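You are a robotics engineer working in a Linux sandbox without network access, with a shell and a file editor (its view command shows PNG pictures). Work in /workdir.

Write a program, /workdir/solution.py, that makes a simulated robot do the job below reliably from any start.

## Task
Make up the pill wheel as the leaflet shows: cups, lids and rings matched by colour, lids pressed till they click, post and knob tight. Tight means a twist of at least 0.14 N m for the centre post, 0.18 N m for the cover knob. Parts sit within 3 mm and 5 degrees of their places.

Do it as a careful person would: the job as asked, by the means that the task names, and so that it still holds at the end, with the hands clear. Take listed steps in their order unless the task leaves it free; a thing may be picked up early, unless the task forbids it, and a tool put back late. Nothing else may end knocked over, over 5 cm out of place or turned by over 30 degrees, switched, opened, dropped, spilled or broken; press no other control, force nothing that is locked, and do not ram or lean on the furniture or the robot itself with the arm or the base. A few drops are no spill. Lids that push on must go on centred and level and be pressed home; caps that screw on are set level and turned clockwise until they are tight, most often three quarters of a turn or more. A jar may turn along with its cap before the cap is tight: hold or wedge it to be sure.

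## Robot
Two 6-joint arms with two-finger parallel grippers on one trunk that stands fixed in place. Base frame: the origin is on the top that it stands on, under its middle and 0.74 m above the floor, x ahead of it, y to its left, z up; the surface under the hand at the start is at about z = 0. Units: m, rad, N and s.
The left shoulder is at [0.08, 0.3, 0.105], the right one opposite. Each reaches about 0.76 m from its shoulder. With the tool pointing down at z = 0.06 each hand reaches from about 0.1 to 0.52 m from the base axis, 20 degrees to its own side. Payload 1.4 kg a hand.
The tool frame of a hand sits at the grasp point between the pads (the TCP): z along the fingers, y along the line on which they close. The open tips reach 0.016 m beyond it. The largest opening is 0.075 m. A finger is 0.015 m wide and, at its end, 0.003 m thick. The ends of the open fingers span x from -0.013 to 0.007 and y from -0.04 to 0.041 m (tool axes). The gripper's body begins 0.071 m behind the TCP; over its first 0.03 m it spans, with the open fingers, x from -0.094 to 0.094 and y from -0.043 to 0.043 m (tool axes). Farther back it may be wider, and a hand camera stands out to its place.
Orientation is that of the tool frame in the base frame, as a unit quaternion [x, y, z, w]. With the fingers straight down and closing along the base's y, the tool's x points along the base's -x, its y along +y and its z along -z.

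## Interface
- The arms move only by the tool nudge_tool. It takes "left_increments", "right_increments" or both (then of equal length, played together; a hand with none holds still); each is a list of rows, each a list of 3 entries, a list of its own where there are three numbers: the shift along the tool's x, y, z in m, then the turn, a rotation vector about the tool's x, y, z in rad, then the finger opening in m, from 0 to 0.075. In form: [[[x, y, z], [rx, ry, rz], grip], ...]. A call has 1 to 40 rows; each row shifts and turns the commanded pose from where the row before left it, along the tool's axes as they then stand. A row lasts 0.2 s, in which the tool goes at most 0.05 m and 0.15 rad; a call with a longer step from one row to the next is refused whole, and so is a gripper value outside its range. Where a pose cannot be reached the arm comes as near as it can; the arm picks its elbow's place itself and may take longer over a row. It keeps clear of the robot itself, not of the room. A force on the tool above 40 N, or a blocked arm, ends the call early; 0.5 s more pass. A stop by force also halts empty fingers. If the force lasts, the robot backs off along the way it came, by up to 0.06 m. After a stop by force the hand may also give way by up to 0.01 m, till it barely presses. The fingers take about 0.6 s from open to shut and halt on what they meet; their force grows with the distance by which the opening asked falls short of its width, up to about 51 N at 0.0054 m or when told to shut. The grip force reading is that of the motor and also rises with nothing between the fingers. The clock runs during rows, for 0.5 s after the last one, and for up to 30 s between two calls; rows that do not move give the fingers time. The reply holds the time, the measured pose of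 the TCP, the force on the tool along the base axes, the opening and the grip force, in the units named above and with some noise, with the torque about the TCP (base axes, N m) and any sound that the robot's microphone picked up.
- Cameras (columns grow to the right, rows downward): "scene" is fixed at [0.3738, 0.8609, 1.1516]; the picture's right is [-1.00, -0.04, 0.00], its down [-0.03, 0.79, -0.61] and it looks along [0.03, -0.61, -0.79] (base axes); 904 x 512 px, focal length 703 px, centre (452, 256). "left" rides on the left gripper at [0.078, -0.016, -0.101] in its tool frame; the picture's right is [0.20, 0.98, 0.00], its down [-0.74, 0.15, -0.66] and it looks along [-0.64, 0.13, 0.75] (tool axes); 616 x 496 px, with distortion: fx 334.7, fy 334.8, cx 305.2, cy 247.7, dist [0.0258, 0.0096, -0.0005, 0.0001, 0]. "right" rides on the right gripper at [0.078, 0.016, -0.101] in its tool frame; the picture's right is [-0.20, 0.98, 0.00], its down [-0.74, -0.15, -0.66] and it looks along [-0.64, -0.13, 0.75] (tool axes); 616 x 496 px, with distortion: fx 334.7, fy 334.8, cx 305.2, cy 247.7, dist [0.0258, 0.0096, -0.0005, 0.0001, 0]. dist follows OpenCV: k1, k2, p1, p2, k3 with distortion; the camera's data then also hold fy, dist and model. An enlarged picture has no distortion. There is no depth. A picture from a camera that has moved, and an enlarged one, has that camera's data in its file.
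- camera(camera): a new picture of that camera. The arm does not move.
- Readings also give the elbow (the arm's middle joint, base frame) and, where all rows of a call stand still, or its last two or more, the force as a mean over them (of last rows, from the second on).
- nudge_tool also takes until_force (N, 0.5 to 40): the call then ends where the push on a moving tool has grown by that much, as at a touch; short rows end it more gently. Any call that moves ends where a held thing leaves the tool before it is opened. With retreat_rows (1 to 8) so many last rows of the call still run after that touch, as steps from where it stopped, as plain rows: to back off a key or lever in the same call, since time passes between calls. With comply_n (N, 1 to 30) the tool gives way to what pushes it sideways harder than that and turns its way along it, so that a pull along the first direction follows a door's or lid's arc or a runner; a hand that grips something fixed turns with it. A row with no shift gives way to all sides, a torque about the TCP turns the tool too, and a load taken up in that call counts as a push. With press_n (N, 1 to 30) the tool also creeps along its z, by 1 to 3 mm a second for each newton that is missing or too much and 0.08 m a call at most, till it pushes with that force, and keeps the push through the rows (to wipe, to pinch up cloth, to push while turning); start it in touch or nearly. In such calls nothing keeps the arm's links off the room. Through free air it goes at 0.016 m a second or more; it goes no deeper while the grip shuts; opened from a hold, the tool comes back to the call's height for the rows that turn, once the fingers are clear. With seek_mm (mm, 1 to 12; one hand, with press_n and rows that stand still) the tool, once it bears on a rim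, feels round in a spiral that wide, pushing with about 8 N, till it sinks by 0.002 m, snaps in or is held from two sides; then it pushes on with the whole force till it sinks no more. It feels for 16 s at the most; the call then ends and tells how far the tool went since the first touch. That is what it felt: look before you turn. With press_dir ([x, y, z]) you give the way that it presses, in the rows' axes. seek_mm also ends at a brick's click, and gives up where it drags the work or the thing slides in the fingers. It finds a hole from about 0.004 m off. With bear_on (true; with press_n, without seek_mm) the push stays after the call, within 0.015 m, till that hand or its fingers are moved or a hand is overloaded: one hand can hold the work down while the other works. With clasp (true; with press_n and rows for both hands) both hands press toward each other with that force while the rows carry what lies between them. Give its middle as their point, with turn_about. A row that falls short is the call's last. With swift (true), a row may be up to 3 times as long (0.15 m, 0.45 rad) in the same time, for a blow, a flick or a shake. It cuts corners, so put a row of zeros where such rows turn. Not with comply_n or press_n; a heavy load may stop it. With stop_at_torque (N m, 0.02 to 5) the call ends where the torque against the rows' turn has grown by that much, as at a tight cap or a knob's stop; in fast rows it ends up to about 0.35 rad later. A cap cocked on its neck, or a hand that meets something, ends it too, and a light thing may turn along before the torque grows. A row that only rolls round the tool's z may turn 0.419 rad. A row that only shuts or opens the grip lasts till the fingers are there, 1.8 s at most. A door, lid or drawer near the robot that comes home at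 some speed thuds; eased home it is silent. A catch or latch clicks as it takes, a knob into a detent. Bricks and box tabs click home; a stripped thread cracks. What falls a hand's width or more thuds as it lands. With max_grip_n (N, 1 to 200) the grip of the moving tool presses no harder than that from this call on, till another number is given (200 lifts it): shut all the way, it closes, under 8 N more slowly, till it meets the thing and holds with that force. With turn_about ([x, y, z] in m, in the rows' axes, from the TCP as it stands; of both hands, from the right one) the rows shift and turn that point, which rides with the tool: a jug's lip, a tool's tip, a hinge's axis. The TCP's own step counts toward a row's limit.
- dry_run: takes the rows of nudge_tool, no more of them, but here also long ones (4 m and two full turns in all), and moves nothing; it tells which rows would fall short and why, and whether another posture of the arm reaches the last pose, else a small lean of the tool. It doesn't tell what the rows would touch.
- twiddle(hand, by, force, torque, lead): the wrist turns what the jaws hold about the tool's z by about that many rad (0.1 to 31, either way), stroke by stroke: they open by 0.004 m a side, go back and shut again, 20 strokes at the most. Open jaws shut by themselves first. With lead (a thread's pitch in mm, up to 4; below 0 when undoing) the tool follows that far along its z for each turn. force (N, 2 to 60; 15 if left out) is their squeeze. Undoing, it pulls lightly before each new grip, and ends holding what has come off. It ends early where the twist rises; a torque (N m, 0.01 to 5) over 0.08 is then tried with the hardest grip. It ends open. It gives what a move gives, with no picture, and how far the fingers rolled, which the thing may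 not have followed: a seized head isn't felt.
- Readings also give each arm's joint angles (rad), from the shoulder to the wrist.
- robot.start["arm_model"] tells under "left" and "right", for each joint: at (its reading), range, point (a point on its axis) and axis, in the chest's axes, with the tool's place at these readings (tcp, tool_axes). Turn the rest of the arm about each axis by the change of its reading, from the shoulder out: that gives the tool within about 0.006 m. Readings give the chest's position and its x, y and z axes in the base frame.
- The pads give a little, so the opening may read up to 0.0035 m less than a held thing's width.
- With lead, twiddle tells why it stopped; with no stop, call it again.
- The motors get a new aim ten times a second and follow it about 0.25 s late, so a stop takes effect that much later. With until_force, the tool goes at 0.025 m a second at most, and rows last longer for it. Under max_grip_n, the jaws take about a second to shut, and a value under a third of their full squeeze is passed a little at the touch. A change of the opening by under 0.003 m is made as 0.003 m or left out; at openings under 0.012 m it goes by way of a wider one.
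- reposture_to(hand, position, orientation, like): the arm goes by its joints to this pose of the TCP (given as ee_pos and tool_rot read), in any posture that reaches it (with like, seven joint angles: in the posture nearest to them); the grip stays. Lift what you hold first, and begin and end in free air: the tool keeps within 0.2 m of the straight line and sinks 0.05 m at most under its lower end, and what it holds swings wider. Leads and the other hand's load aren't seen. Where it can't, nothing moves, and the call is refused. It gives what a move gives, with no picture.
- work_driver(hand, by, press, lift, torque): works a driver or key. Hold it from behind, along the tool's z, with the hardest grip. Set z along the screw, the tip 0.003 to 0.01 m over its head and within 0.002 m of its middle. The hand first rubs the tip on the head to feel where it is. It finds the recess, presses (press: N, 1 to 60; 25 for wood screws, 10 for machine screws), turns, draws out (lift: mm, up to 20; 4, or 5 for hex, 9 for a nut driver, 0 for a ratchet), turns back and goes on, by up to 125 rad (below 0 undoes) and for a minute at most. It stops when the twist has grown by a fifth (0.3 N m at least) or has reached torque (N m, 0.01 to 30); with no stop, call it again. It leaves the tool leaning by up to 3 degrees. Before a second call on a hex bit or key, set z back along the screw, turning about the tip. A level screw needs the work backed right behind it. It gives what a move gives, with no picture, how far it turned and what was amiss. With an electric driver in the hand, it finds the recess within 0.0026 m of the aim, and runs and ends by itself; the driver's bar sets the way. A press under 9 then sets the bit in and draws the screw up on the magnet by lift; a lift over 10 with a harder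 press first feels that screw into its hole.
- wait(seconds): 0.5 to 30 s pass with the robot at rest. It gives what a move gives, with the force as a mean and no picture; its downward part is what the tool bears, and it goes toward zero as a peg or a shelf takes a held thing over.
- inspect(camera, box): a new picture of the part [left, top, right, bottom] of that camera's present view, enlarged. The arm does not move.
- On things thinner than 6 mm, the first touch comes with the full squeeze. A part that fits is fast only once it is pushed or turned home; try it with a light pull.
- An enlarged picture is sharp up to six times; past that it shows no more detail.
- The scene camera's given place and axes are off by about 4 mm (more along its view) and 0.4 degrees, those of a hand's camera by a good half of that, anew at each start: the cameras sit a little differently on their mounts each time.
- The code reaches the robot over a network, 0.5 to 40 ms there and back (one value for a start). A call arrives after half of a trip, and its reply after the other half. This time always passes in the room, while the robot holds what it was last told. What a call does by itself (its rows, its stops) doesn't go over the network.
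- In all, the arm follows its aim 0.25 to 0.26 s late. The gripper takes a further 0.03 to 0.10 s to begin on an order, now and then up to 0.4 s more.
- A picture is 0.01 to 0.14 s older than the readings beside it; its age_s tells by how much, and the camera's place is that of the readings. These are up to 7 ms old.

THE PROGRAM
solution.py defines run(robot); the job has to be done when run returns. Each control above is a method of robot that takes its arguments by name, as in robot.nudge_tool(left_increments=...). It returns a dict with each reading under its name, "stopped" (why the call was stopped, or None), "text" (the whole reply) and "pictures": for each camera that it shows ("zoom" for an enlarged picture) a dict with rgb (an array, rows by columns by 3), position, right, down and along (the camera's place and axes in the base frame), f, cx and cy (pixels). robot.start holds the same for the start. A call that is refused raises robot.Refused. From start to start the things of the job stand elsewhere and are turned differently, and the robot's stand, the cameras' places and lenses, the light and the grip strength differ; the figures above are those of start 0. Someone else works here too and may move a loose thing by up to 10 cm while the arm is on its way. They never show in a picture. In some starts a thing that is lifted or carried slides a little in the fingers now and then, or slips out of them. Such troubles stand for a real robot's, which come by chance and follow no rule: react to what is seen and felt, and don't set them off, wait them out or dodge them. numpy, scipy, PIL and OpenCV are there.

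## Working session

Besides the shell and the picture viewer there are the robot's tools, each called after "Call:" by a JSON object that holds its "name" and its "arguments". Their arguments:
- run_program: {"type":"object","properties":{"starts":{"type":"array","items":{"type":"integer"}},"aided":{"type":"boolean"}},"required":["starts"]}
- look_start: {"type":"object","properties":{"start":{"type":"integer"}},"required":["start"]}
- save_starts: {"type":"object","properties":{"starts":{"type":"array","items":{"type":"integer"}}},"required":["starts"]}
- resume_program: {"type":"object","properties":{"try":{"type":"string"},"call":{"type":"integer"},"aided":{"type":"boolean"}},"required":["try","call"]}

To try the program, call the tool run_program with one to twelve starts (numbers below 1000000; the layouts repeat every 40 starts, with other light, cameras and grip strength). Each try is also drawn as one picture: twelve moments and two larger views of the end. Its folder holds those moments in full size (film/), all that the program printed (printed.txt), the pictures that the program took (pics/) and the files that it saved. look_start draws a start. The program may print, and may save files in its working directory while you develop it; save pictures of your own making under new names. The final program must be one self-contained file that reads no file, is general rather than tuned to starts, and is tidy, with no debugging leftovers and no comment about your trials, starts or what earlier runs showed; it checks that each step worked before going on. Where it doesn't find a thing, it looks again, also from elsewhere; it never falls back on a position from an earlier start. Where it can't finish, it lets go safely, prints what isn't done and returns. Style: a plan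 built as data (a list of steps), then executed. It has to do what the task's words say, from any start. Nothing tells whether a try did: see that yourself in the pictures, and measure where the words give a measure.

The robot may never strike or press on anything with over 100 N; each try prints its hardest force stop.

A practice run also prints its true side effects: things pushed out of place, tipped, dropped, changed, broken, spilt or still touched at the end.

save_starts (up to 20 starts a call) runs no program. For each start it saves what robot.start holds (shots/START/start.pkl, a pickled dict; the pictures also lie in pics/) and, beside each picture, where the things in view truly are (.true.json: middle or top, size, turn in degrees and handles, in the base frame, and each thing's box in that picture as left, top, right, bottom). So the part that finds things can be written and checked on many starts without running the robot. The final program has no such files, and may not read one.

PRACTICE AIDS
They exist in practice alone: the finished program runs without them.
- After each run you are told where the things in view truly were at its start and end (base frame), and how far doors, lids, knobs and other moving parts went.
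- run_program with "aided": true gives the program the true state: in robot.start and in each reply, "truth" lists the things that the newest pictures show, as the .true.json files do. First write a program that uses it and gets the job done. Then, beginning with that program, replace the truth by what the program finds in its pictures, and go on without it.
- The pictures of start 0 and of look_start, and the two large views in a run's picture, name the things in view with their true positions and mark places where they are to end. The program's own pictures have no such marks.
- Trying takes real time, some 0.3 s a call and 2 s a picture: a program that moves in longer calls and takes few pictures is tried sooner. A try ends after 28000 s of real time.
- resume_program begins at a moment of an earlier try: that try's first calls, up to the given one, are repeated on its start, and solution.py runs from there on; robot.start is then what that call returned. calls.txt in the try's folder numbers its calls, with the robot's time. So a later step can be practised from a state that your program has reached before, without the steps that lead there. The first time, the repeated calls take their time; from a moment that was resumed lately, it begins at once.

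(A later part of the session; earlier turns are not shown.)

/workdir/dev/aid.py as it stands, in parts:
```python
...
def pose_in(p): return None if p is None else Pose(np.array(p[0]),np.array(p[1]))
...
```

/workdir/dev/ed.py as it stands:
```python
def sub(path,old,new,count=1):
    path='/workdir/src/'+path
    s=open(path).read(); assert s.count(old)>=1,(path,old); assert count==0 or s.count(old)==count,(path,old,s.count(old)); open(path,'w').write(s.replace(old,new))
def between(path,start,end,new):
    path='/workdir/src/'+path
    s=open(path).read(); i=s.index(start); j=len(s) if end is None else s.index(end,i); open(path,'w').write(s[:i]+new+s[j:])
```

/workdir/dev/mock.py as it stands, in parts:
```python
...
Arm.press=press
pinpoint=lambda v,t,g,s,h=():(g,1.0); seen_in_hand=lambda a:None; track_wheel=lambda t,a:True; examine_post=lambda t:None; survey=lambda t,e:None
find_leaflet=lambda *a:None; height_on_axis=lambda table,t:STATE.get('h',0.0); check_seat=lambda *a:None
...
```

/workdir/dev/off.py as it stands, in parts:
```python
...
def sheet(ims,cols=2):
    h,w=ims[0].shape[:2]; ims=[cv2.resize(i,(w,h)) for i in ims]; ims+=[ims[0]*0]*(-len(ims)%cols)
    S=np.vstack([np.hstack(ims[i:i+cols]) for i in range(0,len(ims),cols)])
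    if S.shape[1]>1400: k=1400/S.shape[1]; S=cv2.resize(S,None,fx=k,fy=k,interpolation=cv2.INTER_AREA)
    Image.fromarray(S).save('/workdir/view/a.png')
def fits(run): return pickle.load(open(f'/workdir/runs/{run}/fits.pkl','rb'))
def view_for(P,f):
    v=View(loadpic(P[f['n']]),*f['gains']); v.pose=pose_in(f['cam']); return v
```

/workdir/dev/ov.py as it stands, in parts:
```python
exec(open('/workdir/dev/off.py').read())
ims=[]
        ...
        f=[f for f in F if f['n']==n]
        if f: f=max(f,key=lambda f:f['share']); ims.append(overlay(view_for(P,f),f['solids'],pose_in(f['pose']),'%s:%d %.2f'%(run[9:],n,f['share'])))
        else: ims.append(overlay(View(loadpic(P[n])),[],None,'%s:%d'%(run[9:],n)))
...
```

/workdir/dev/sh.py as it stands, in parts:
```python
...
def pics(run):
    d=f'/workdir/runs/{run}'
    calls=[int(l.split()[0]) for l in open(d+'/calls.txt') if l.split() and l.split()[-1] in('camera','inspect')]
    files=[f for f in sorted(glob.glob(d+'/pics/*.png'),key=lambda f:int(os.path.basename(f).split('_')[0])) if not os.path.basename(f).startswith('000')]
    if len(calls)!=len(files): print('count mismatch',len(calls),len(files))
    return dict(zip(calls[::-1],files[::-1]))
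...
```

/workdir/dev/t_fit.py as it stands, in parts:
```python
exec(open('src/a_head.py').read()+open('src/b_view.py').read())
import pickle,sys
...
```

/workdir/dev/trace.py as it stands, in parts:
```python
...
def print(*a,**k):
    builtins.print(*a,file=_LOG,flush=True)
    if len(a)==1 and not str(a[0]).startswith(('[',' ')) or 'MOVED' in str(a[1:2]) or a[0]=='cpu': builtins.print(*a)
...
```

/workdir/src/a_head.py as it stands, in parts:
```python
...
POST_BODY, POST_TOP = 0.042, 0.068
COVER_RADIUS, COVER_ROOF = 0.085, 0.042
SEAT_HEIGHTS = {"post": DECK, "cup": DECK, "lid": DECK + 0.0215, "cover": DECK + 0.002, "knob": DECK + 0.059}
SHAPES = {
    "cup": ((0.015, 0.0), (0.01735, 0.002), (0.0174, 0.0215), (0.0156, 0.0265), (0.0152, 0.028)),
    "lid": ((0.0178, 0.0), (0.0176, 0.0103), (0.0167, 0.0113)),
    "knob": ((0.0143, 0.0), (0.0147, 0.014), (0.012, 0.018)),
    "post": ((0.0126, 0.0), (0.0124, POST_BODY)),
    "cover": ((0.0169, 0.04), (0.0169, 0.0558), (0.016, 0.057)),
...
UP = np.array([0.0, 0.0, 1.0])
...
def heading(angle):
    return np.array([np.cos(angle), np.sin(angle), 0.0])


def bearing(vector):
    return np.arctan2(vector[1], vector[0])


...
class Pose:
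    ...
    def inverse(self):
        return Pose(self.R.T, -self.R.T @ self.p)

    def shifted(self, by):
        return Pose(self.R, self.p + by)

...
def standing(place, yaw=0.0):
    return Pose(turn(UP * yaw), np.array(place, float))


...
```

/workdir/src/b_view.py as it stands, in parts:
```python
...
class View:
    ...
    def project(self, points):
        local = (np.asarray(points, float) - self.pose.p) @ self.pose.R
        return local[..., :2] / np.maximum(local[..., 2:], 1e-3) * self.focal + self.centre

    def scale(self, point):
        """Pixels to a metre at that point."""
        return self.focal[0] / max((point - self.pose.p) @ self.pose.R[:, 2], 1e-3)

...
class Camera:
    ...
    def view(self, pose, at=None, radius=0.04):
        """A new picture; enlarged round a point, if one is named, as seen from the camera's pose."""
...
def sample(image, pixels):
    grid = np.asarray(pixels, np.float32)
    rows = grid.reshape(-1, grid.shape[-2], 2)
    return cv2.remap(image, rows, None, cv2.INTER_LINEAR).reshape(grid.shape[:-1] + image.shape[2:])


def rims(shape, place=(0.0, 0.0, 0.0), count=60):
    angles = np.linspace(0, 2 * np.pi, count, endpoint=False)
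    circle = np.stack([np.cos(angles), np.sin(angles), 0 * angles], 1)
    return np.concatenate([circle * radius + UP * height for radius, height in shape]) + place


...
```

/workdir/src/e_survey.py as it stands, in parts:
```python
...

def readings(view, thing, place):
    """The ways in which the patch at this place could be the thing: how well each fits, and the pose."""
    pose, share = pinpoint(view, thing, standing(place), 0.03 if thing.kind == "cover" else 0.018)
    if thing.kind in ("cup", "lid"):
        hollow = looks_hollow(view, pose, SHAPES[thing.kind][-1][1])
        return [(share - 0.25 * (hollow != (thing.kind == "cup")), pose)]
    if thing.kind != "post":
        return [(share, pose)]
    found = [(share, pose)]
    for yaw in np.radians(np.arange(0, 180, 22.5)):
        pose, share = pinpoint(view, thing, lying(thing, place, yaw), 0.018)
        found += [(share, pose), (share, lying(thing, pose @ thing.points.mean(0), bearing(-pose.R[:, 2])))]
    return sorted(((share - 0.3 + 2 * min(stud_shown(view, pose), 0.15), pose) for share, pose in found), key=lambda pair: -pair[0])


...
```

View /workdir/view/a.png

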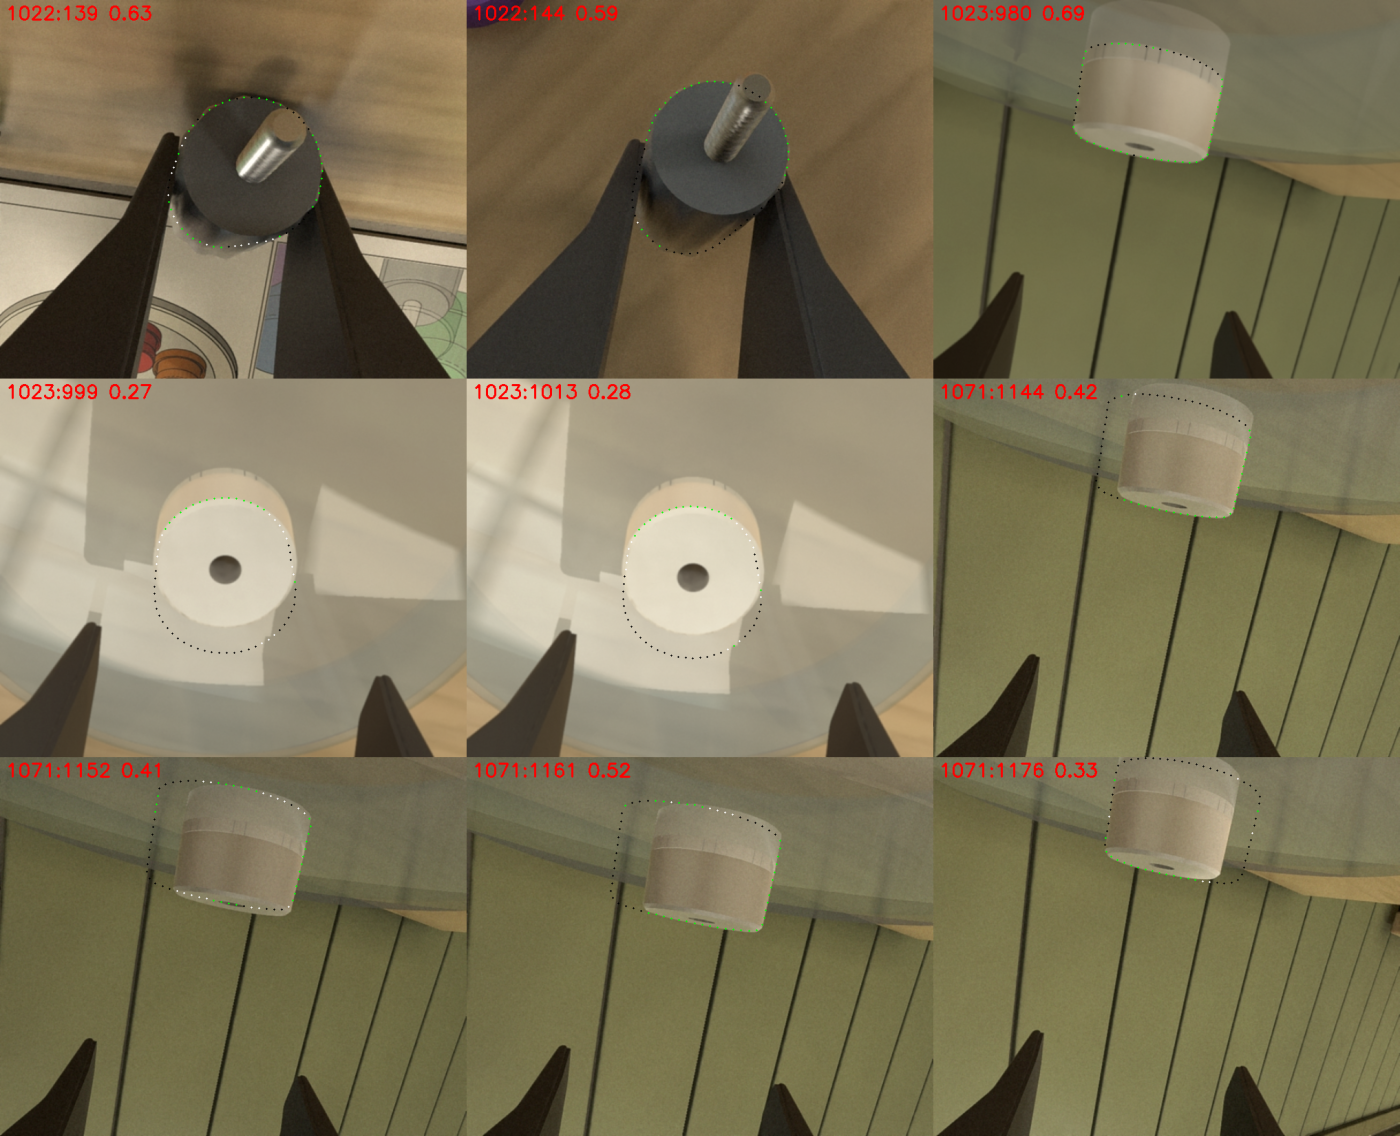

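```bash
cd /workdir && python - <<'E'
import sys; sys.path.insert(0,'dev')
from ed import *
open('src/b_view.py','a').write('''def edge_slants(view, blur):
    """The slant of the edge at each pixel, as a vector at twice its angle; short where the edge is faint."""
    smooth = cv2.GaussianBlur(np.log(view.rgb + 0.08), (0, 0), blur)
    across, down = (cv2.Sobel(smooth, -1, *order) * blur / 8 for order in ((1, 0), (0, 1)))
    slants = np.dstack([(down ** 2 - across ** 2).sum(2), -2 * (across * down).sum(2)])
    return slants / ((across ** 2 + down ** 2).sum(2, keepdims=True) + 0.0003)


def hub_edges(view, pose):
    """Points on the top, the bore and the two sides of the cover's hub, and the way that each edge runs."""
    (radius, _), _, (top_radius, top) = SHAPES["cover"]
    circles = np.vstack([rims(((top_radius, top),), count=40), rims(((BORE_RADIUS, top),), count=16)])
    aside = heading(bearing(pose.inverse() @ view.pose.p) + np.pi / 2)
    sides = [side * radius * aside + UP * height for side in (-1, 1) for height in np.linspace(COVER_ROOF, top - 0.002, 12)]
    return pose @ np.vstack([circles, sides]), np.vstack([np.cross(UP, circles), [0.01 * UP] * len(sides)]) @ pose.R.T


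def match_hub(view, guess, slack):
    """Shifts the cover till its hub's edges lie on the picture's, whatever their colour; returns the pose and how well."""
    pose = guess
    for reach, step in ((slack, 0.001), (0.0012, 0.0003), (0.0004, 0.0001)):
        points, ways = hub_edges(view, pose)
        slant = 2 * bearing((view.project(points + 0.01 * ways) - view.project(points)).T)
        ray = points.mean(0) - view.pose.p
        aside, along = np.arange(-reach, reach + step / 2, step), np.linspace(-1, 1, 7) * min(5 * reach, slack)
        shifts = np.array(list(itertools.product(aside, aside, along))) @ [*view.pose.R.T[:2], ray / np.linalg.norm(ray)]
        slants = edge_slants(view, max(1.2, 0.45 * step * view.scale(points[0])))
        scores = (sample(slants, view.project(points + shifts[:, None])) * np.c_[np.cos(slant), np.sin(slant)]).sum(2).mean(1)
        pose = pose.shifted(shifts[np.argmax(scores)])
    return pose, float(scores.max())


''')
sub('a_head.py','COVER_RADIUS, COVER_ROOF = 0.085, 0.042','COVER_RADIUS, COVER_ROOF, BORE_RADIUS = 0.085, 0.042, 0.0037')
E
cat > /tmp/t8.py <<'E'
exec(open('/workdir/dev/off.py').read())
import time
ims=[]
for run in sorted(glob.glob('/workdir/runs/034_*')):
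    run=run.split('/')[-1]; P=pics(run)
    for f in fits(run):
        if f['solids'][0][0]=='white':
            v=view_for(P,f); g=pose_in(f['guess']); who=f['who'][0]+'/'+f['who'][1]
            if 'pinpoint' in who:
                ray=v.pose.R@[*((v.size/2-v.centre)/v.focal),1]
                g=standing((v.pose.p+ray*(0.051-v.pose.p[2])/ray[2])*[1,1,0]) if 'readings' in who else standing(g.p*[1,1,0])
            t=time.time(); p,s=match_hub(v,g,0.03 if 'readings' in who else 0.018 if 'pinpoint' in who else 0.005); t=time.time()-t
            print(run[9:],f['n'],who[:22],'scene' if v.pose.p[2]>0.35 else 'hand ','old %.2f new %.2f'%(f['share'],s),(p.p*1000).round(1),((p.p-pose_in(f['pose']).p)*1000).round(1),'%.1fs'%t)
            if ('take' in who and 'pin' in who and run[9:] in('1023','1071') and f['n'] in (980,999,1144,1176)) or 0.3<s<0.62:
                im=(v.rgb*255).astype(np.uint8)
                for u in v.project(hub_edges(v,p)[0]): cv2.circle(im,tuple(np.round(u).astype(int).tolist()),1,(255,0,0),-1)
                cv2.putText(im,'%s:%d %.2f'%(run[9:],f['n'],s),(8,28),0,0.9,(255,0,0),2); ims.append(im[:496,:616] if im.shape[1]==616 else im[8:504,144:760])
sheet(ims[:9],3)
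for f in fits('034_start1022'):
    if f['who'][0]=='seen_in_hand': p=pose_in(f['pose']); print(f['n'],'%.2f'%f['share'],pose_in(f['guess']).p*1000,p.p*1000,p.R[:,2])
E
python /tmp/t8.py
```

```text
10 28 pinpoint/readings scene old 0.91 new 0.94 [551.  510.1  20.2] [-13.5 -15.2  20. ] 0.4s
10 159 pinpoint/readings hand  old 0.86 new 0.88 [560.9 524.3   5.9] [-2.1 -2.2  1.5] 0.3s
10 164 pinpoint/readings hand  old 0.17 new 0.54 [558.9 523.6   4.2] [-44.8  11.2   5.9] 0.2s
10 204 pinpoint/readings hand  old 0.15 new 0.28 [581.2 587.7  15. ] [ 33.2 -39.3  11.6] 0.2s
10 212 pinpoint/readings hand  old 0.52 new 0.54 [622.2 583.4 -12.8] [23.1 22.2 -7.4] 0.2s
10 554 pinpoint/readings scene old 0.55 new 0.81 [571.2 533.2 -10.3] [ 5.4  6.3 -8.5] 0.2s
10 994 pinpoint/take hand  old 0.95 new 0.88 [560.2 527.5   3.2] [-0.3 -0.4  0.3] 0.1s
10 1001 seen_in_hand/take hand  old 0.53 new 0.82 [30.  -0.1 53.7] [-5.9 -1.  -0.7] 0.1s
10 1007 seen_in_hand/check_hol hand  old 0.48 new 0.72 [30.4 -0.1 53.3] [-9.1 -0.5  2. ] 0.1s
10 1015 pinpoint/take hand  old 0.94 new 0.86 [442.7 479.2   3.5] [-0.6 -0.2  1.1] 0.2s
10 1020 seen_in_hand/take hand  old 0.50 new 0.87 [ 2.4  0.  58.5] [-0.1  0.1 -0.6] 0.1s
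10 1025 seen_in_hand/check_hol hand  old 0.54 new 0.83 [ 2.9 -0.1 58. ] [ 0.   0.  -0.8] 0.1s
10 1039 height_on_axis/sits hand  old 0.95 new 0.69 [258.  288.8  22.8] [-3.7 -0.5  5.6] 0.1s
1022 30 pinpoint/readings scene old 0.75 new 0.89 [738.5 224.4  13.6] [-14.9  -3.3  14. ] 0.3s
1023 30 pinpoint/readings scene old 0.83 new 0.85 [736.7 155.2  15.2] [-16.7  -4.7  14.6] 0.3s
1023 115 pinpoint/readings scene old 0.83 new 0.85 [737.2 155.3  14.8] [-16.2  -4.5  14.1] 0.3s
1023 120 pinpoint/readings scene old 0.83 new 0.85 [736.7 155.2  15.2] [-16.7  -4.7  14.6] 0.3s
1023 131 pinpoint/readings hand  old 0.00 new 0.05 [823.5  91.5  13.8] [-28.7  -0.5   3.7] 0.2s
1023 137 pinpoint/readings hand  old 0.17 new 0.51 [819.9 153.  -18.1] [ 38.9  -1.6 -11.7] 0.2s
1023 143 pinpoint/readings hand  old 0.64 new 0.70 [764.8 164.4  -1.5] [ 6.   0.5 -2.1] 0.2s
1023 575 pinpoint/readings scene old 0.14 new 0.27 [738.1 146.1   7.1] [-61.5 -12.6   8.3] 0.2s
1023 980 pinpoint/take hand  old 0.69 new 0.69 [754.7 159.8   2.8] [ 5.  -0.1 -0.9] 0.1s
1023 985 seen_in_hand/take hand  old 0.00 new 0.30 [54.6 -1.7 26.3] [ 4.  -1.7 -6.8] 0.1s
1023 991 seen_in_hand/check_hol hand  old 0.45 new 0.34 [52.2 -0.2 31.5] [ 3.1 -0.2 -2.1] 0.1s
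1023 999 pinpoint/take hand  old 0.27 new 0.81 [474.2 323.7   7.2] [-8.2  4.   1.2] 0.1s
1023 1001 pinpoint/readings scene old 0.32 new 0.84 [463.3 314.2  18.6] [-54.8 -43.4  18.1] 0.3s
1023 1002 pinpoint/readings scene old 0.00 new 0.28 [ 12.9  91.4 -18.8] [  3.6   7.6 -18.8] 0.3s
1023 1003 pinpoint/readings scene old 0.16 new 0.28 [641.3 608.6  -7.9] [-27.2  26.5  -8.3] 0.3s
1023 1007 pinpoint/readings scene old 1.00 new 0.95 [463.3 314.1  18.6] [-14.1  -8.   15.4] 0.3s
1023 1013 pinpoint/take hand  old 0.28 new 0.86 [474.4 324.2   7.3] [-9.1  4.5  3.6] 0.1s
1023 1015 pinpoint/readings scene old 0.28 new 0.86 [463.2 314.2  18.6] [-56.1 -43.6  18.9] 0.3s
1023 1016 pinpoint/readings scene old 0.18 new 0.26 [ 15.6  93.  -26.5] [  7.8  17.  -26. ] 0.3s
1023 1017 pinpoint/readings scene old 0.16 new 0.26 [649.5 572.   10.2] [-19.6  -9.2   9.8] 0.3s
1023 1021 pinpoint/readings scene old 1.00 new 0.95 [463.3 314.1  18.6] [-14.1  -7.9  15.4] 0.2s
1023 1027 pinpoint/take hand  old 0.28 new 0.79 [474.2 323.4   7.5] [-9.5  4.5  3.7] 0.1s
1023 1030 pinpoint/readings scene old 0.33 new 0.82 [463.8 314.5  17.8] [-51.8 -42.7  18.3] 0.3s
1023 1031 pinpoint/readings scene old 0.16 new 0.27 [  5.6 114.7 -52.4] [ -2.4  39.  -51.8] 0.3s
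1023 1032 pinpoint/readings scene old 0.16 new 0.28 [644.2 570.3  15.5] [-25.6 -13.3  15.9] 0.3s
1023 1036 pinpoint/readings scene old 1.00 new 0.95 [463.4 314.   18.7] [-14.   -8.   15.5] 0.3s
1023 1042 pinpoint/take hand  old 0.27 new 0.84 [474.3 324.1   7.1] [-9.4  4.6  3.9] 0.1s
1023 1045 pinpoint/readings scene old 0.32 new 0.84 [463.2 314.1  18.6] [-53.6 -41.5  18.3] 0.3s
1023 1046 pinpoint/readings scene old 0.18 new 0.27 [-0.7 81.4 24.3] [-8.7  5.7 24.9] 0.3s
1023 1047 pinpoint/readings scene old 0.14 new 0.27 [637.5 561.9  22.1] [-32.  -18.8  22.1] 0.3s
1023 1051 pinpoint/readings scene old 1.00 new 0.95 [463.3 314.1  18.6] [-14.   -7.9  15.4] 0.2s
1023 1057 pinpoint/take hand  old 0.30 new 0.83 [474.5 323.6   7. ] [-8.6  4.5  2.3] 0.1s
1026 39 pinpoint/readings scene old 0.17 new 0.38 [ -7.9 -65.4  37. ] [-51.6  13.8  36.8] 0.3s
1026 56 pinpoint/readings scene old 0.17 new 0.39 [ -7.2 -63.6  36.5] [-51.   15.5  36. ] 0.3s
1026 111 pinpoint/readings scene old 0.17 new 0.38 [  4.1 -35.   27.5] [-39.2  45.4  27.8] 0.3s
1026 173 pinpoint/readings scene old 0.00 new 0.37 [ -6.6 -62.4  36.3] [-51.5 -29.6  16. ] 0.3s
1026 174 pinpoint/readings scene old 0.00 new 0.19 [ 571.4 -290.   -23.2] [-33.  -39.6 -38.4] 0.3s
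1026 189 pinpoint/readings scene old 0.17 new 0.38 [  4.1 -35.   27.5] [-39.2  45.4  27.8] 0.3s
1026 246 pinpoint/readings hand  old 0.09 new 0.23 [633.8 576.6   8.5] [-185.3 -137.1    9.3] 0.2s
1026 251 pinpoint/readings hand  old 0.08 new 0.50 [566.3 460.6   2.2] [-31.1  33.1   1.8] 0.2s
1026 257 pinpoint/readings hand  old 1.00 new 0.70 [558.9 455.    5.7] [ 5.4  4.3 -3.7] 0.2s
1026 263 pinpoint/readings hand  old 0.17 new 0.55 [559.9 456.8   3.2] [-33.5  -2.9   3.7] 0.2s
1026 1238 pinpoint/take hand  old 1.00 new 0.88 [554.5 446.3  16.2] [-1.8 -0.9  1.5] 0.1s
1026 1246 seen_in_hand/take hand  old 0.60 new 0.81 [28.  -0.1 53.1] [ 1.6 -0.1 -1.7] 0.1s
1026 1252 seen_in_hand/check_hol hand  old 0.56 new 0.78 [28.1 -0.1 53.1] [ 1.5 -0.  -1.1] 0.1s
1026 1262 pinpoint/take hand  old 0.78 new 0.75 [456.5 419.5  13. ] [-1.1 -1.4  2.5] 0.1s
1026 1269 seen_in_hand/take hand  old 0.54 new 0.81 [ 3.8  0.  58.1] [ 1.9 -0.  -0.7] 0.1s
1026 1275 seen_in_hand/check_hol hand  old 0.44 new 0.78 [ 3.9  0.  58. ] [ 0.8 -0.1 -1.5] 0.1s
1026 1291 height_on_axis/sits hand  old 0.91 new 0.74 [359.1 150.1  26.5] [-3.9  0.9  5.2] 0.1s
1047 32 pinpoint/readings scene old 0.78 new 0.90 [755.7 175.6   0.3] [-0.4 -0.3  0.4] 0.3s
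1047 38 pinpoint/readings scene old 0.80 new 0.91 [750.3 174.8   3.4] [-10.3  -1.9   6.1] 0.3s
1047 82 pinpoint/readings scene old 0.37 new 0.90 [750.3 174.8   3.4] [-39.8   5.4   0.4] 0.3s
1047 126 pinpoint/readings scene old 0.16 new 0.90 [753.9 175.4   1.4] [-33.3  -2.9   0.6] 0.3s
1047 133 pinpoint/readings scene old 0.77 new 0.89 [758.5 176.2  -1.3] [ 2.4  0.3 -1.3] 0.3s
1047 142 pinpoint/readings scene old 0.37 new 0.25 [760.9 131.   -5. ] [-34.5 -39.2  -5.2] 0.3s
1047 282 pinpoint/readings scene old 0.37 new 0.24 [811.9 139.3  23.4] [ 16.5 -30.9  23.3] 0.3s
1047 397 pinpoint/readings scene old 0.17 new 0.26 [825.5 140.4  31.6] [-27.3  -4.3  29.9] 0.3s
1047 398 pinpoint/readings scene old 0.00 new 0.27 [683.2 120.1 -18.1] [ 18.9 -11.6 -18.1] 0.3s
1047 457 pinpoint/readings scene old 0.35 new 0.25 [812.9 138.8   0.2] [ 17.2 -31.5   0.1] 0.3s
1047 472 pinpoint/readings scene old 0.00 new 0.30 [725.7 126.1  -7.1] [ 65.1 -10.7  -7.1] 0.3s
1047 480 pinpoint/readings scene old 0.00 new 0.40 [729.8 159.3   1. ] [66.  14.8  1. ] 0.3s
1047 485 pinpoint/readings scene old 0.22 new 0.90 [753.8 175.4   1.3] [-31.6  -5.8   2.8] 0.3s
1047 491 pinpoint/readings hand  old 0.17 new 0.56 [760.4 176.1  -0.9] [-22.3  14.4   0.6] 0.2s
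1047 494 pinpoint/readings scene old 0.00 new 0.42 [723.2 159.7  19.7] [23.8 24.  26.9] 0.3s
1047 554 pinpoint/readings scene old 0.35 new 0.24 [796.9 137.1  28.7] [  3.4 -32.8  27.4] 0.3s
1047 672 pinpoint/readings scene old 0.00 new 0.18 [812.4 113.3  38.5] [-60.9  -9.5  30.6] 0.3s
1047 759 pinpoint/readings scene old 0.37 new 0.32 [829.4 174.3  -2.6] [35.7  4.3 -3.5] 0.3s
1047 800 pinpoint/readings scene old 0.17 new 0.25 [790.8 135.7 -10.1] [-76.5 -11.  -12.1] 0.3s
1047 801 pinpoint/readings scene old 0.00 new 0.24 [644.1 114.2 -13.3] [-37.9  -6.4 -13.3] 0.3s
1047 845 pinpoint/readings scene old 0.34 new 0.30 [794.7 170.4  17.2] [-2.3  0.2 18. ] 0.3s
1047 846 pinpoint/readings scene old 0.00 new 0.26 [666.6 117.    0.5] [  7.9 -25.3   0.5] 0.3s
1047 935 pinpoint/readings scene old 0.17 new 0.32 [736.9 127.6  -8.2] [-54.8  -8.   -8.6] 0.3s
1047 1009 pinpoint/take hand  old 0.81 new 0.86 [755.2 178.4   0.8] [ 0.4 -0.1 -0.1] 0.1s
1047 1014 seen_in_hand/take hand  old 0.20 new 0.32 [49.2 -0.2 32.9] [ 0.8 -0.3 -2.8] 0.1s
1047 1020 seen_in_hand/check_hol hand  old 0.25 new 0.34 [48.2 -0.2 32.9] [-2.8 -0.3 -1. ] 0.1s
1047 1028 pinpoint/take hand  old 0.72 new 0.91 [483.7 381.7   5.2] [-0.2 -1.3  2.5] 0.1s
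1047 1032 seen_in_hand/take hand  old 0.17 new 0.84 [ 2.2 -0.1 57.8] [ 0.  -0.   5.6] 0.1s
1047 1037 seen_in_hand/check_hol hand  old 0.48 new 0.83 [ 2.  -0.1 58.1] [-0.3  0.  -0.1] 0.1s
1047 1051 height_on_axis/sits hand  old 1.00 new 0.80 [400.7 146.6  20.8] [-3.2  0.4  3.8] 0.1s
1071 33 pinpoint/readings scene old 0.77 new 0.89 [749.6 136.3  -3.3] [ 5.8  1.9 -3.1] 0.3s
1071 43 pinpoint/readings scene old 0.77 new 0.89 [744.  134.6  -0.2] [0.2 0.1 0.1] 0.3s
1071 92 pinpoint/readings scene old 0.77 new 0.89 [749.6 136.3  -3.3] [ 5.8  1.9 -3.1] 0.3s
1071 140 pinpoint/readings scene old 0.75 new 0.89 [762.5 140.3 -10.7] [ 18.8   5.8 -10.4] 0.3s
1071 151 pinpoint/readings scene old 0.75 new 0.89 [744.  134.6  -0.2] [0.3 0.1 0.1] 0.2s
1071 173 pinpoint/readings hand  old 0.47 new 0.90 [754.9 136.2  -1.6] [ 0.5 -0.1  8. ] 0.2s
1071 179 pinpoint/readings hand  old 0.19 new 0.28 [759.5 174.   -4.2] [ 8.8  7.9 -5.4] 0.2s
1071 195 pinpoint/readings hand  old 0.16 new 0.28 [745.3 111.3   0.9] [-5.8 -7.7  2.8] 0.3s
1071 205 pinpoint/readings hand  old 0.00 new 0.27 [801.2 199.9  19.1] [-26.6 -11.   19.1] 0.3s
1071 214 pinpoint/readings hand  old 0.31 new 0.31 [787.2  71.5   4.4] [ 43.1 -29.4   3.4] 0.2s
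1071 221 pinpoint/readings hand  old 0.28 new 0.37 [769.9 121.8   1.3] [-5.2 -1.   4.4] 0.2s
1071 238 pinpoint/readings hand  old 0.14 new 0.22 [686.8 166.    4.1] [-150.2  -44.3    3.2] 0.2s
1071 241 pinpoint/readings scene old 0.77 new 0.89 [744.  134.6  -0.2] [0.3 0.1 0.1] 0.3s
1071 395 pinpoint/readings scene old 0.75 new 0.89 [744.  134.6  -0.2] [0.3 0.1 0.1] 0.3s
1071 430 pinpoint/readings scene old 0.75 new 0.89 [756.3 138.4  -7.2] [12.5  3.9 -6.9] 0.2s
1071 504 pinpoint/readings scene old 0.73 new 0.88 [781.6 145.8 -21.5] [ 36.9  11.2 -20.6] 0.3s
1071 536 pinpoint/readings scene old 0.73 new 0.88 [757.7 138.9  -8.1] [13.6  4.3 -7.6] 0.3s
1071 652 pinpoint/readings scene old 0.77 new 0.89 [744.  134.6  -0.2] [0.3 0.1 0.1] 0.2s
1071 709 pinpoint/readings scene old 0.75 new 0.89 [751.8 137.   -4.7] [ 8.1  2.6 -4.4] 0.3s
1071 756 pinpoint/readings scene old 0.73 new 0.87 [784.2 146.5 -23.1] [ 39.6  12.  -22.3] 0.3s
1071 831 pinpoint/readings scene old 0.77 new 0.89 [744.  134.6  -0.2] [0.3 0.1 0.1] 0.3s
1071 882 pinpoint/readings scene old 0.73 new 0.89 [769.1 141.8 -14.3] [ 24.    7.2 -13.3] 0.3s
1071 928 pinpoint/readings scene old 0.75 new 0.89 [744.  134.6  -0.2] [0.3 0.1 0.1] 0.3s
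1071 1140 pinpoint/readings scene old 0.73 new 0.88 [782.6 146.1 -22.1] [ 37.9  11.6 -21.3] 0.3s
1071 1144 pinpoint/take hand  old 0.42 new 0.82 [754.  136.6  -1.5] [25.3 -0.2 -2.9] 0.1s
1071 1146 pinpoint/readings scene old 0.69 new 0.87 [783.2 146.1 -22.4] [ 39.   11.7 -21.7] 0.3s
1071 1148 pinpoint/readings scene old 0.70 new 0.87 [783.2 146.1 -22.4] [ 38.7  11.6 -21.7] 0.3s
1071 1152 pinpoint/take hand  old 0.41 new 0.58 [729.5 134.6   0.7] [6.5 0.3 1. ] 0.1s
1071 1155 pinpoint/readings scene old 0.60 new 0.82 [750.6 136.1  -4.1] [ 6.7  1.6 -3.8] 0.3s
1071 1157 pinpoint/readings scene old 0.60 new 0.82 [751.1 136.4  -4.4] [ 7.2  1.8 -4.1] 0.3s
1071 1161 pinpoint/take hand  old 0.52 new 0.60 [729.2 135.6   0.4] [10.   0.3 -0.3] 0.1s
1071 1172 pinpoint/readings scene old 0.72 new 0.92 [783.1 146.5 -22.3] [ 39.5  12.1 -22.1] 0.3s
1071 1176 pinpoint/take hand  old 0.33 new 0.78 [751.5 134.1  -1.6] [24.9 -2.  -2.8] 0.2s
1071 1178 pinpoint/readings scene old 0.69 new 0.87 [782.6 145.9 -22.2] [ 38.2  11.4 -21.5] 0.3s
1071 1180 pinpoint/readings scene old 0.67 new 0.87 [785.4 146.8 -23.8] [ 40.8  12.2 -23. ] 0.3s
1071 1184 pinpoint/take hand  old 0.30 new 0.77 [752.2 136.3  -2. ] [25.3 -4.3 -2.4] 0.1s
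1074 43 pinpoint/readings scene old 0.67 new 0.90 [638.2 364.5  -7.5] [ 6.8 -5.7  4.4] 0.3s
1074 62 pinpoint/readings scene old 0.67 new 0.90 [637.8 364.9  -7.3] [ 6.2 -5.2  4.7] 0.3s
1074 115 pinpoint/readings scene old 0.66 new 0.90 [637.8 364.9  -7.3] [ 6.2 -5.2  4.7] 0.3s
1074 168 pinpoint/readings scene old 0.66 new 0.90 [638.3 364.5  -7.6] [ 6.7 -5.5  4.4] 0.3s
1074 180 pinpoint/readings scene old 0.66 new 0.90 [638.2 364.5  -7.6] [ 6.6 -5.5  4.4] 0.3s
1074 188 pinpoint/readings hand  old 0.14 new 0.58 [646.5 383.2  -6.3] [  3.7 -11.6  -7.3] 0.3s
1074 191 pinpoint/readings scene old 0.66 new 0.90 [637.8 364.9  -7.3] [ 6.2 -5.3  4.7] 0.3s
1074 340 pinpoint/readings scene old 0.67 new 0.91 [638.2 364.5  -7.5] [ 6.7 -5.6  4.5] 0.3s
1074 375 pinpoint/readings scene old 0.66 new 0.90 [638.2 364.5  -7.5] [ 6.7 -5.6  4.4] 0.3s
1074 405 pinpoint/readings scene old 0.64 new 0.90 [637.8 364.9  -7.3] [ 6.2 -5.2  4.7] 0.3s
1074 439 pinpoint/readings scene old 0.66 new 0.90 [638.2 364.5  -7.6] [ 6.7 -5.7  4.3] 0.3s
1074 485 pinpoint/readings scene old 0.64 new 0.90 [638.2 364.5  -7.5] [ 6.7 -5.6  4.4] 0.3s
1074 519 pinpoint/readings scene old 0.66 new 0.90 [638.2 364.5  -7.5] [ 6.7 -5.6  4.4] 0.3s
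1074 556 pinpoint/readings scene old 0.64 new 0.90 [638.2 364.5  -7.5] [ 6.7 -5.6  4.4] 0.3s
1074 589 pinpoint/readings scene old 0.69 new 0.90 [637.8 364.9  -7.3] [ 6.3 -5.3  4.6] 0.3s
1074 632 pinpoint/readings scene old 0.66 new 0.90 [638.2 364.5  -7.5] [ 6.6 -5.6  4.5] 0.3s
1074 641 pinpoint/readings scene old 0.64 new 0.88 [637.3 365.3  -7.1] [ 5.7 -4.7  4.8] 0.3s
1074 643 pinpoint/readings scene old 0.66 new 0.89 [637.3 365.3  -7.1] [ 5.7 -4.8  4.8] 0.3s
1074 692 pinpoint/readings scene old 0.69 new 0.90 [637.3 365.3  -7.1] [ 5.8 -4.9  4.9] 0.3s
1074 750 pinpoint/readings scene old 0.66 new 0.90 [638.2 364.5  -7.5] [ 6.7 -5.6  4.5] 0.3s
1074 769 pinpoint/readings scene old 0.69 new 0.90 [638.2 364.5  -7.5] [ 6.7 -5.6  4.4] 0.3s
1074 845 pinpoint/readings scene old 0.66 new 0.90 [638.2 364.5  -7.5] [ 6.7 -5.6  4.5] 0.3s
1074 920 pinpoint/readings scene old 0.70 new 0.90 [637.8 364.9  -7.3] [ 6.2 -5.2  4.7] 0.3s
1074 990 pinpoint/readings scene old 0.64 new 0.90 [638.2 364.5  -7.5] [ 6.7 -5.6  4.4] 0.3s
1074 1060 pinpoint/readings scene old 0.67 new 0.90 [637.8 364.9  -7.3] [ 6.3 -5.3  4.6] 0.3s
1074 1064 pinpoint/take hand  old 1.00 new 0.90 [627.5 386.5  -0.7] [-0.4 -0.3  0.3] 0.1s
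1074 1069 seen_in_hand/take hand  old 0.56 new 0.81 [29.1 -0.3 52.8] [-0.7 -0.1  1. ] 0.1s
1074 1075 seen_in_hand/check_hol hand  old 0.59 new 0.79 [30.  -0.2 51.9] [ 0.7 -0.  -0.4] 0.1s
1074 1083 pinpoint/take hand  old 0.80 new 0.81 [483.7 361.8  -1.2] [-0.1  0.4 -0.8] 0.1s
1074 1089 seen_in_hand/take hand  old 0.45 new 0.81 [ 2.6 -0.3 62.5] [ 1.1 -0.2 -0.9] 0.1s
1074 1094 seen_in_hand/check_hol hand  old 0.60 new 0.77 [ 2.7 -0.2 62.5] [ 0.6  0.1 -0.2] 0.1s
1074 1104 height_on_axis/sits hand  old 0.98 new 0.80 [240.9 165.7  19.8] [-2.9  1.1  3.7] 0.1s
16 35 pinpoint/readings scene old 0.80 new 0.91 [526.1 490.6  15.6] [-11.9 -16.9  16.1] 0.3s
16 266 pinpoint/readings scene old 0.21 new 0.35 [534.7 501.8   5.3] [ -4.7 -56.3   6.8] 0.3s
16 299 pinpoint/readings scene old 0.14 new 0.90 [526.6 491.5  14.9] [-37.  -48.7  15.7] 0.3s
16 328 pinpoint/readings scene old 0.12 new 0.37 [526.6 490.8  14.4] [-15.4 -62.8  16.2] 0.3s
16 389 pinpoint/readings scene old 0.17 new 0.89 [527.6 493.1  13.3] [ -7.7 -60.1  13.1] 0.3s
16 534 pinpoint/readings scene old 0.21 new 0.57 [531.2 497.2   9.9] [-51.7 -22.6  12. ] 0.3s
16 578 pinpoint/readings scene old 0.09 new 0.88 [527.8 493.   13.3] [-36.2 -48.7  14.3] 0.3s
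16 666 pinpoint/readings scene old 0.16 new 0.89 [528.3 493.8  12.5] [-36.4 -45.4  13.1] 0.3s
16 865 pinpoint/take hand  old 0.89 new 0.91 [549.2 508.8   5.5] [-0.1 -0.1 -0.1] 0.1s
16 869 seen_in_hand/take hand  old 0.54 new 0.79 [15.6 -0.1 57.8] [ 1.1 -0.1 -1.1] 0.1s
16 874 seen_in_hand/check_hol hand  old 0.54 new 0.74 [14.8  0.1 59.1] [0.1 0.2 0.2] 0.1s
16 884 pinpoint/take hand  old 0.75 new 0.78 [440.2 479.    3.6] [-0.7 -0.6  1.7] 0.1s
16 888 seen_in_hand/take hand  old 0.50 new 0.81 [ 1.6 -0.3 57.7] [ 0.   0.  -0.8] 0.1s
16 893 seen_in_hand/check_hol hand  old 0.42 new 0.85 [ 1.4 -0.3 58.4] [-0.5  0.1  0.1] 0.1s
16 906 height_on_axis/sits hand  old 0.00 new 0.74 [295.4 261.1  20.5] [-2.5  0.8  3. ] 0.1s
16 910 height_on_axis/sits hand  old 0.80 new 0.69 [296.6 258.3  20.8] [-2.6 -1.9  3.7] 0.1s
139 0.63 [-18.89   0.02  27.49] [-16.41   0.07  28.38] [ 0.69 -0.   -0.72]
144 0.59 [-17.31   0.02  27.48] [-16.65  -0.07  28.16] [ 0.77 -0.   -0.64]
151 0.59 [-17.43  -0.12  27.16] [-16.93  -0.11  27.99] [ 0.78  0.   -0.63]
161 0.54 [-17.43  -0.12  27.16] [-16.88  -0.09  28.43] [ 0.77  0.   -0.63]
170 0.57 [-17.43  -0.12  27.16] [-16.5   -0.15  28.23] [ 0.77  0.   -0.64]
180 0.56 [-17.43  -0.12  27.16] [-16.62  -0.1   28.45] [ 0.77  0.   -0.64]
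190 0.58 [-17.43  -0.12  27.16] [-16.45  -0.16  28.29] [ 0.77  0.   -0.64]
```

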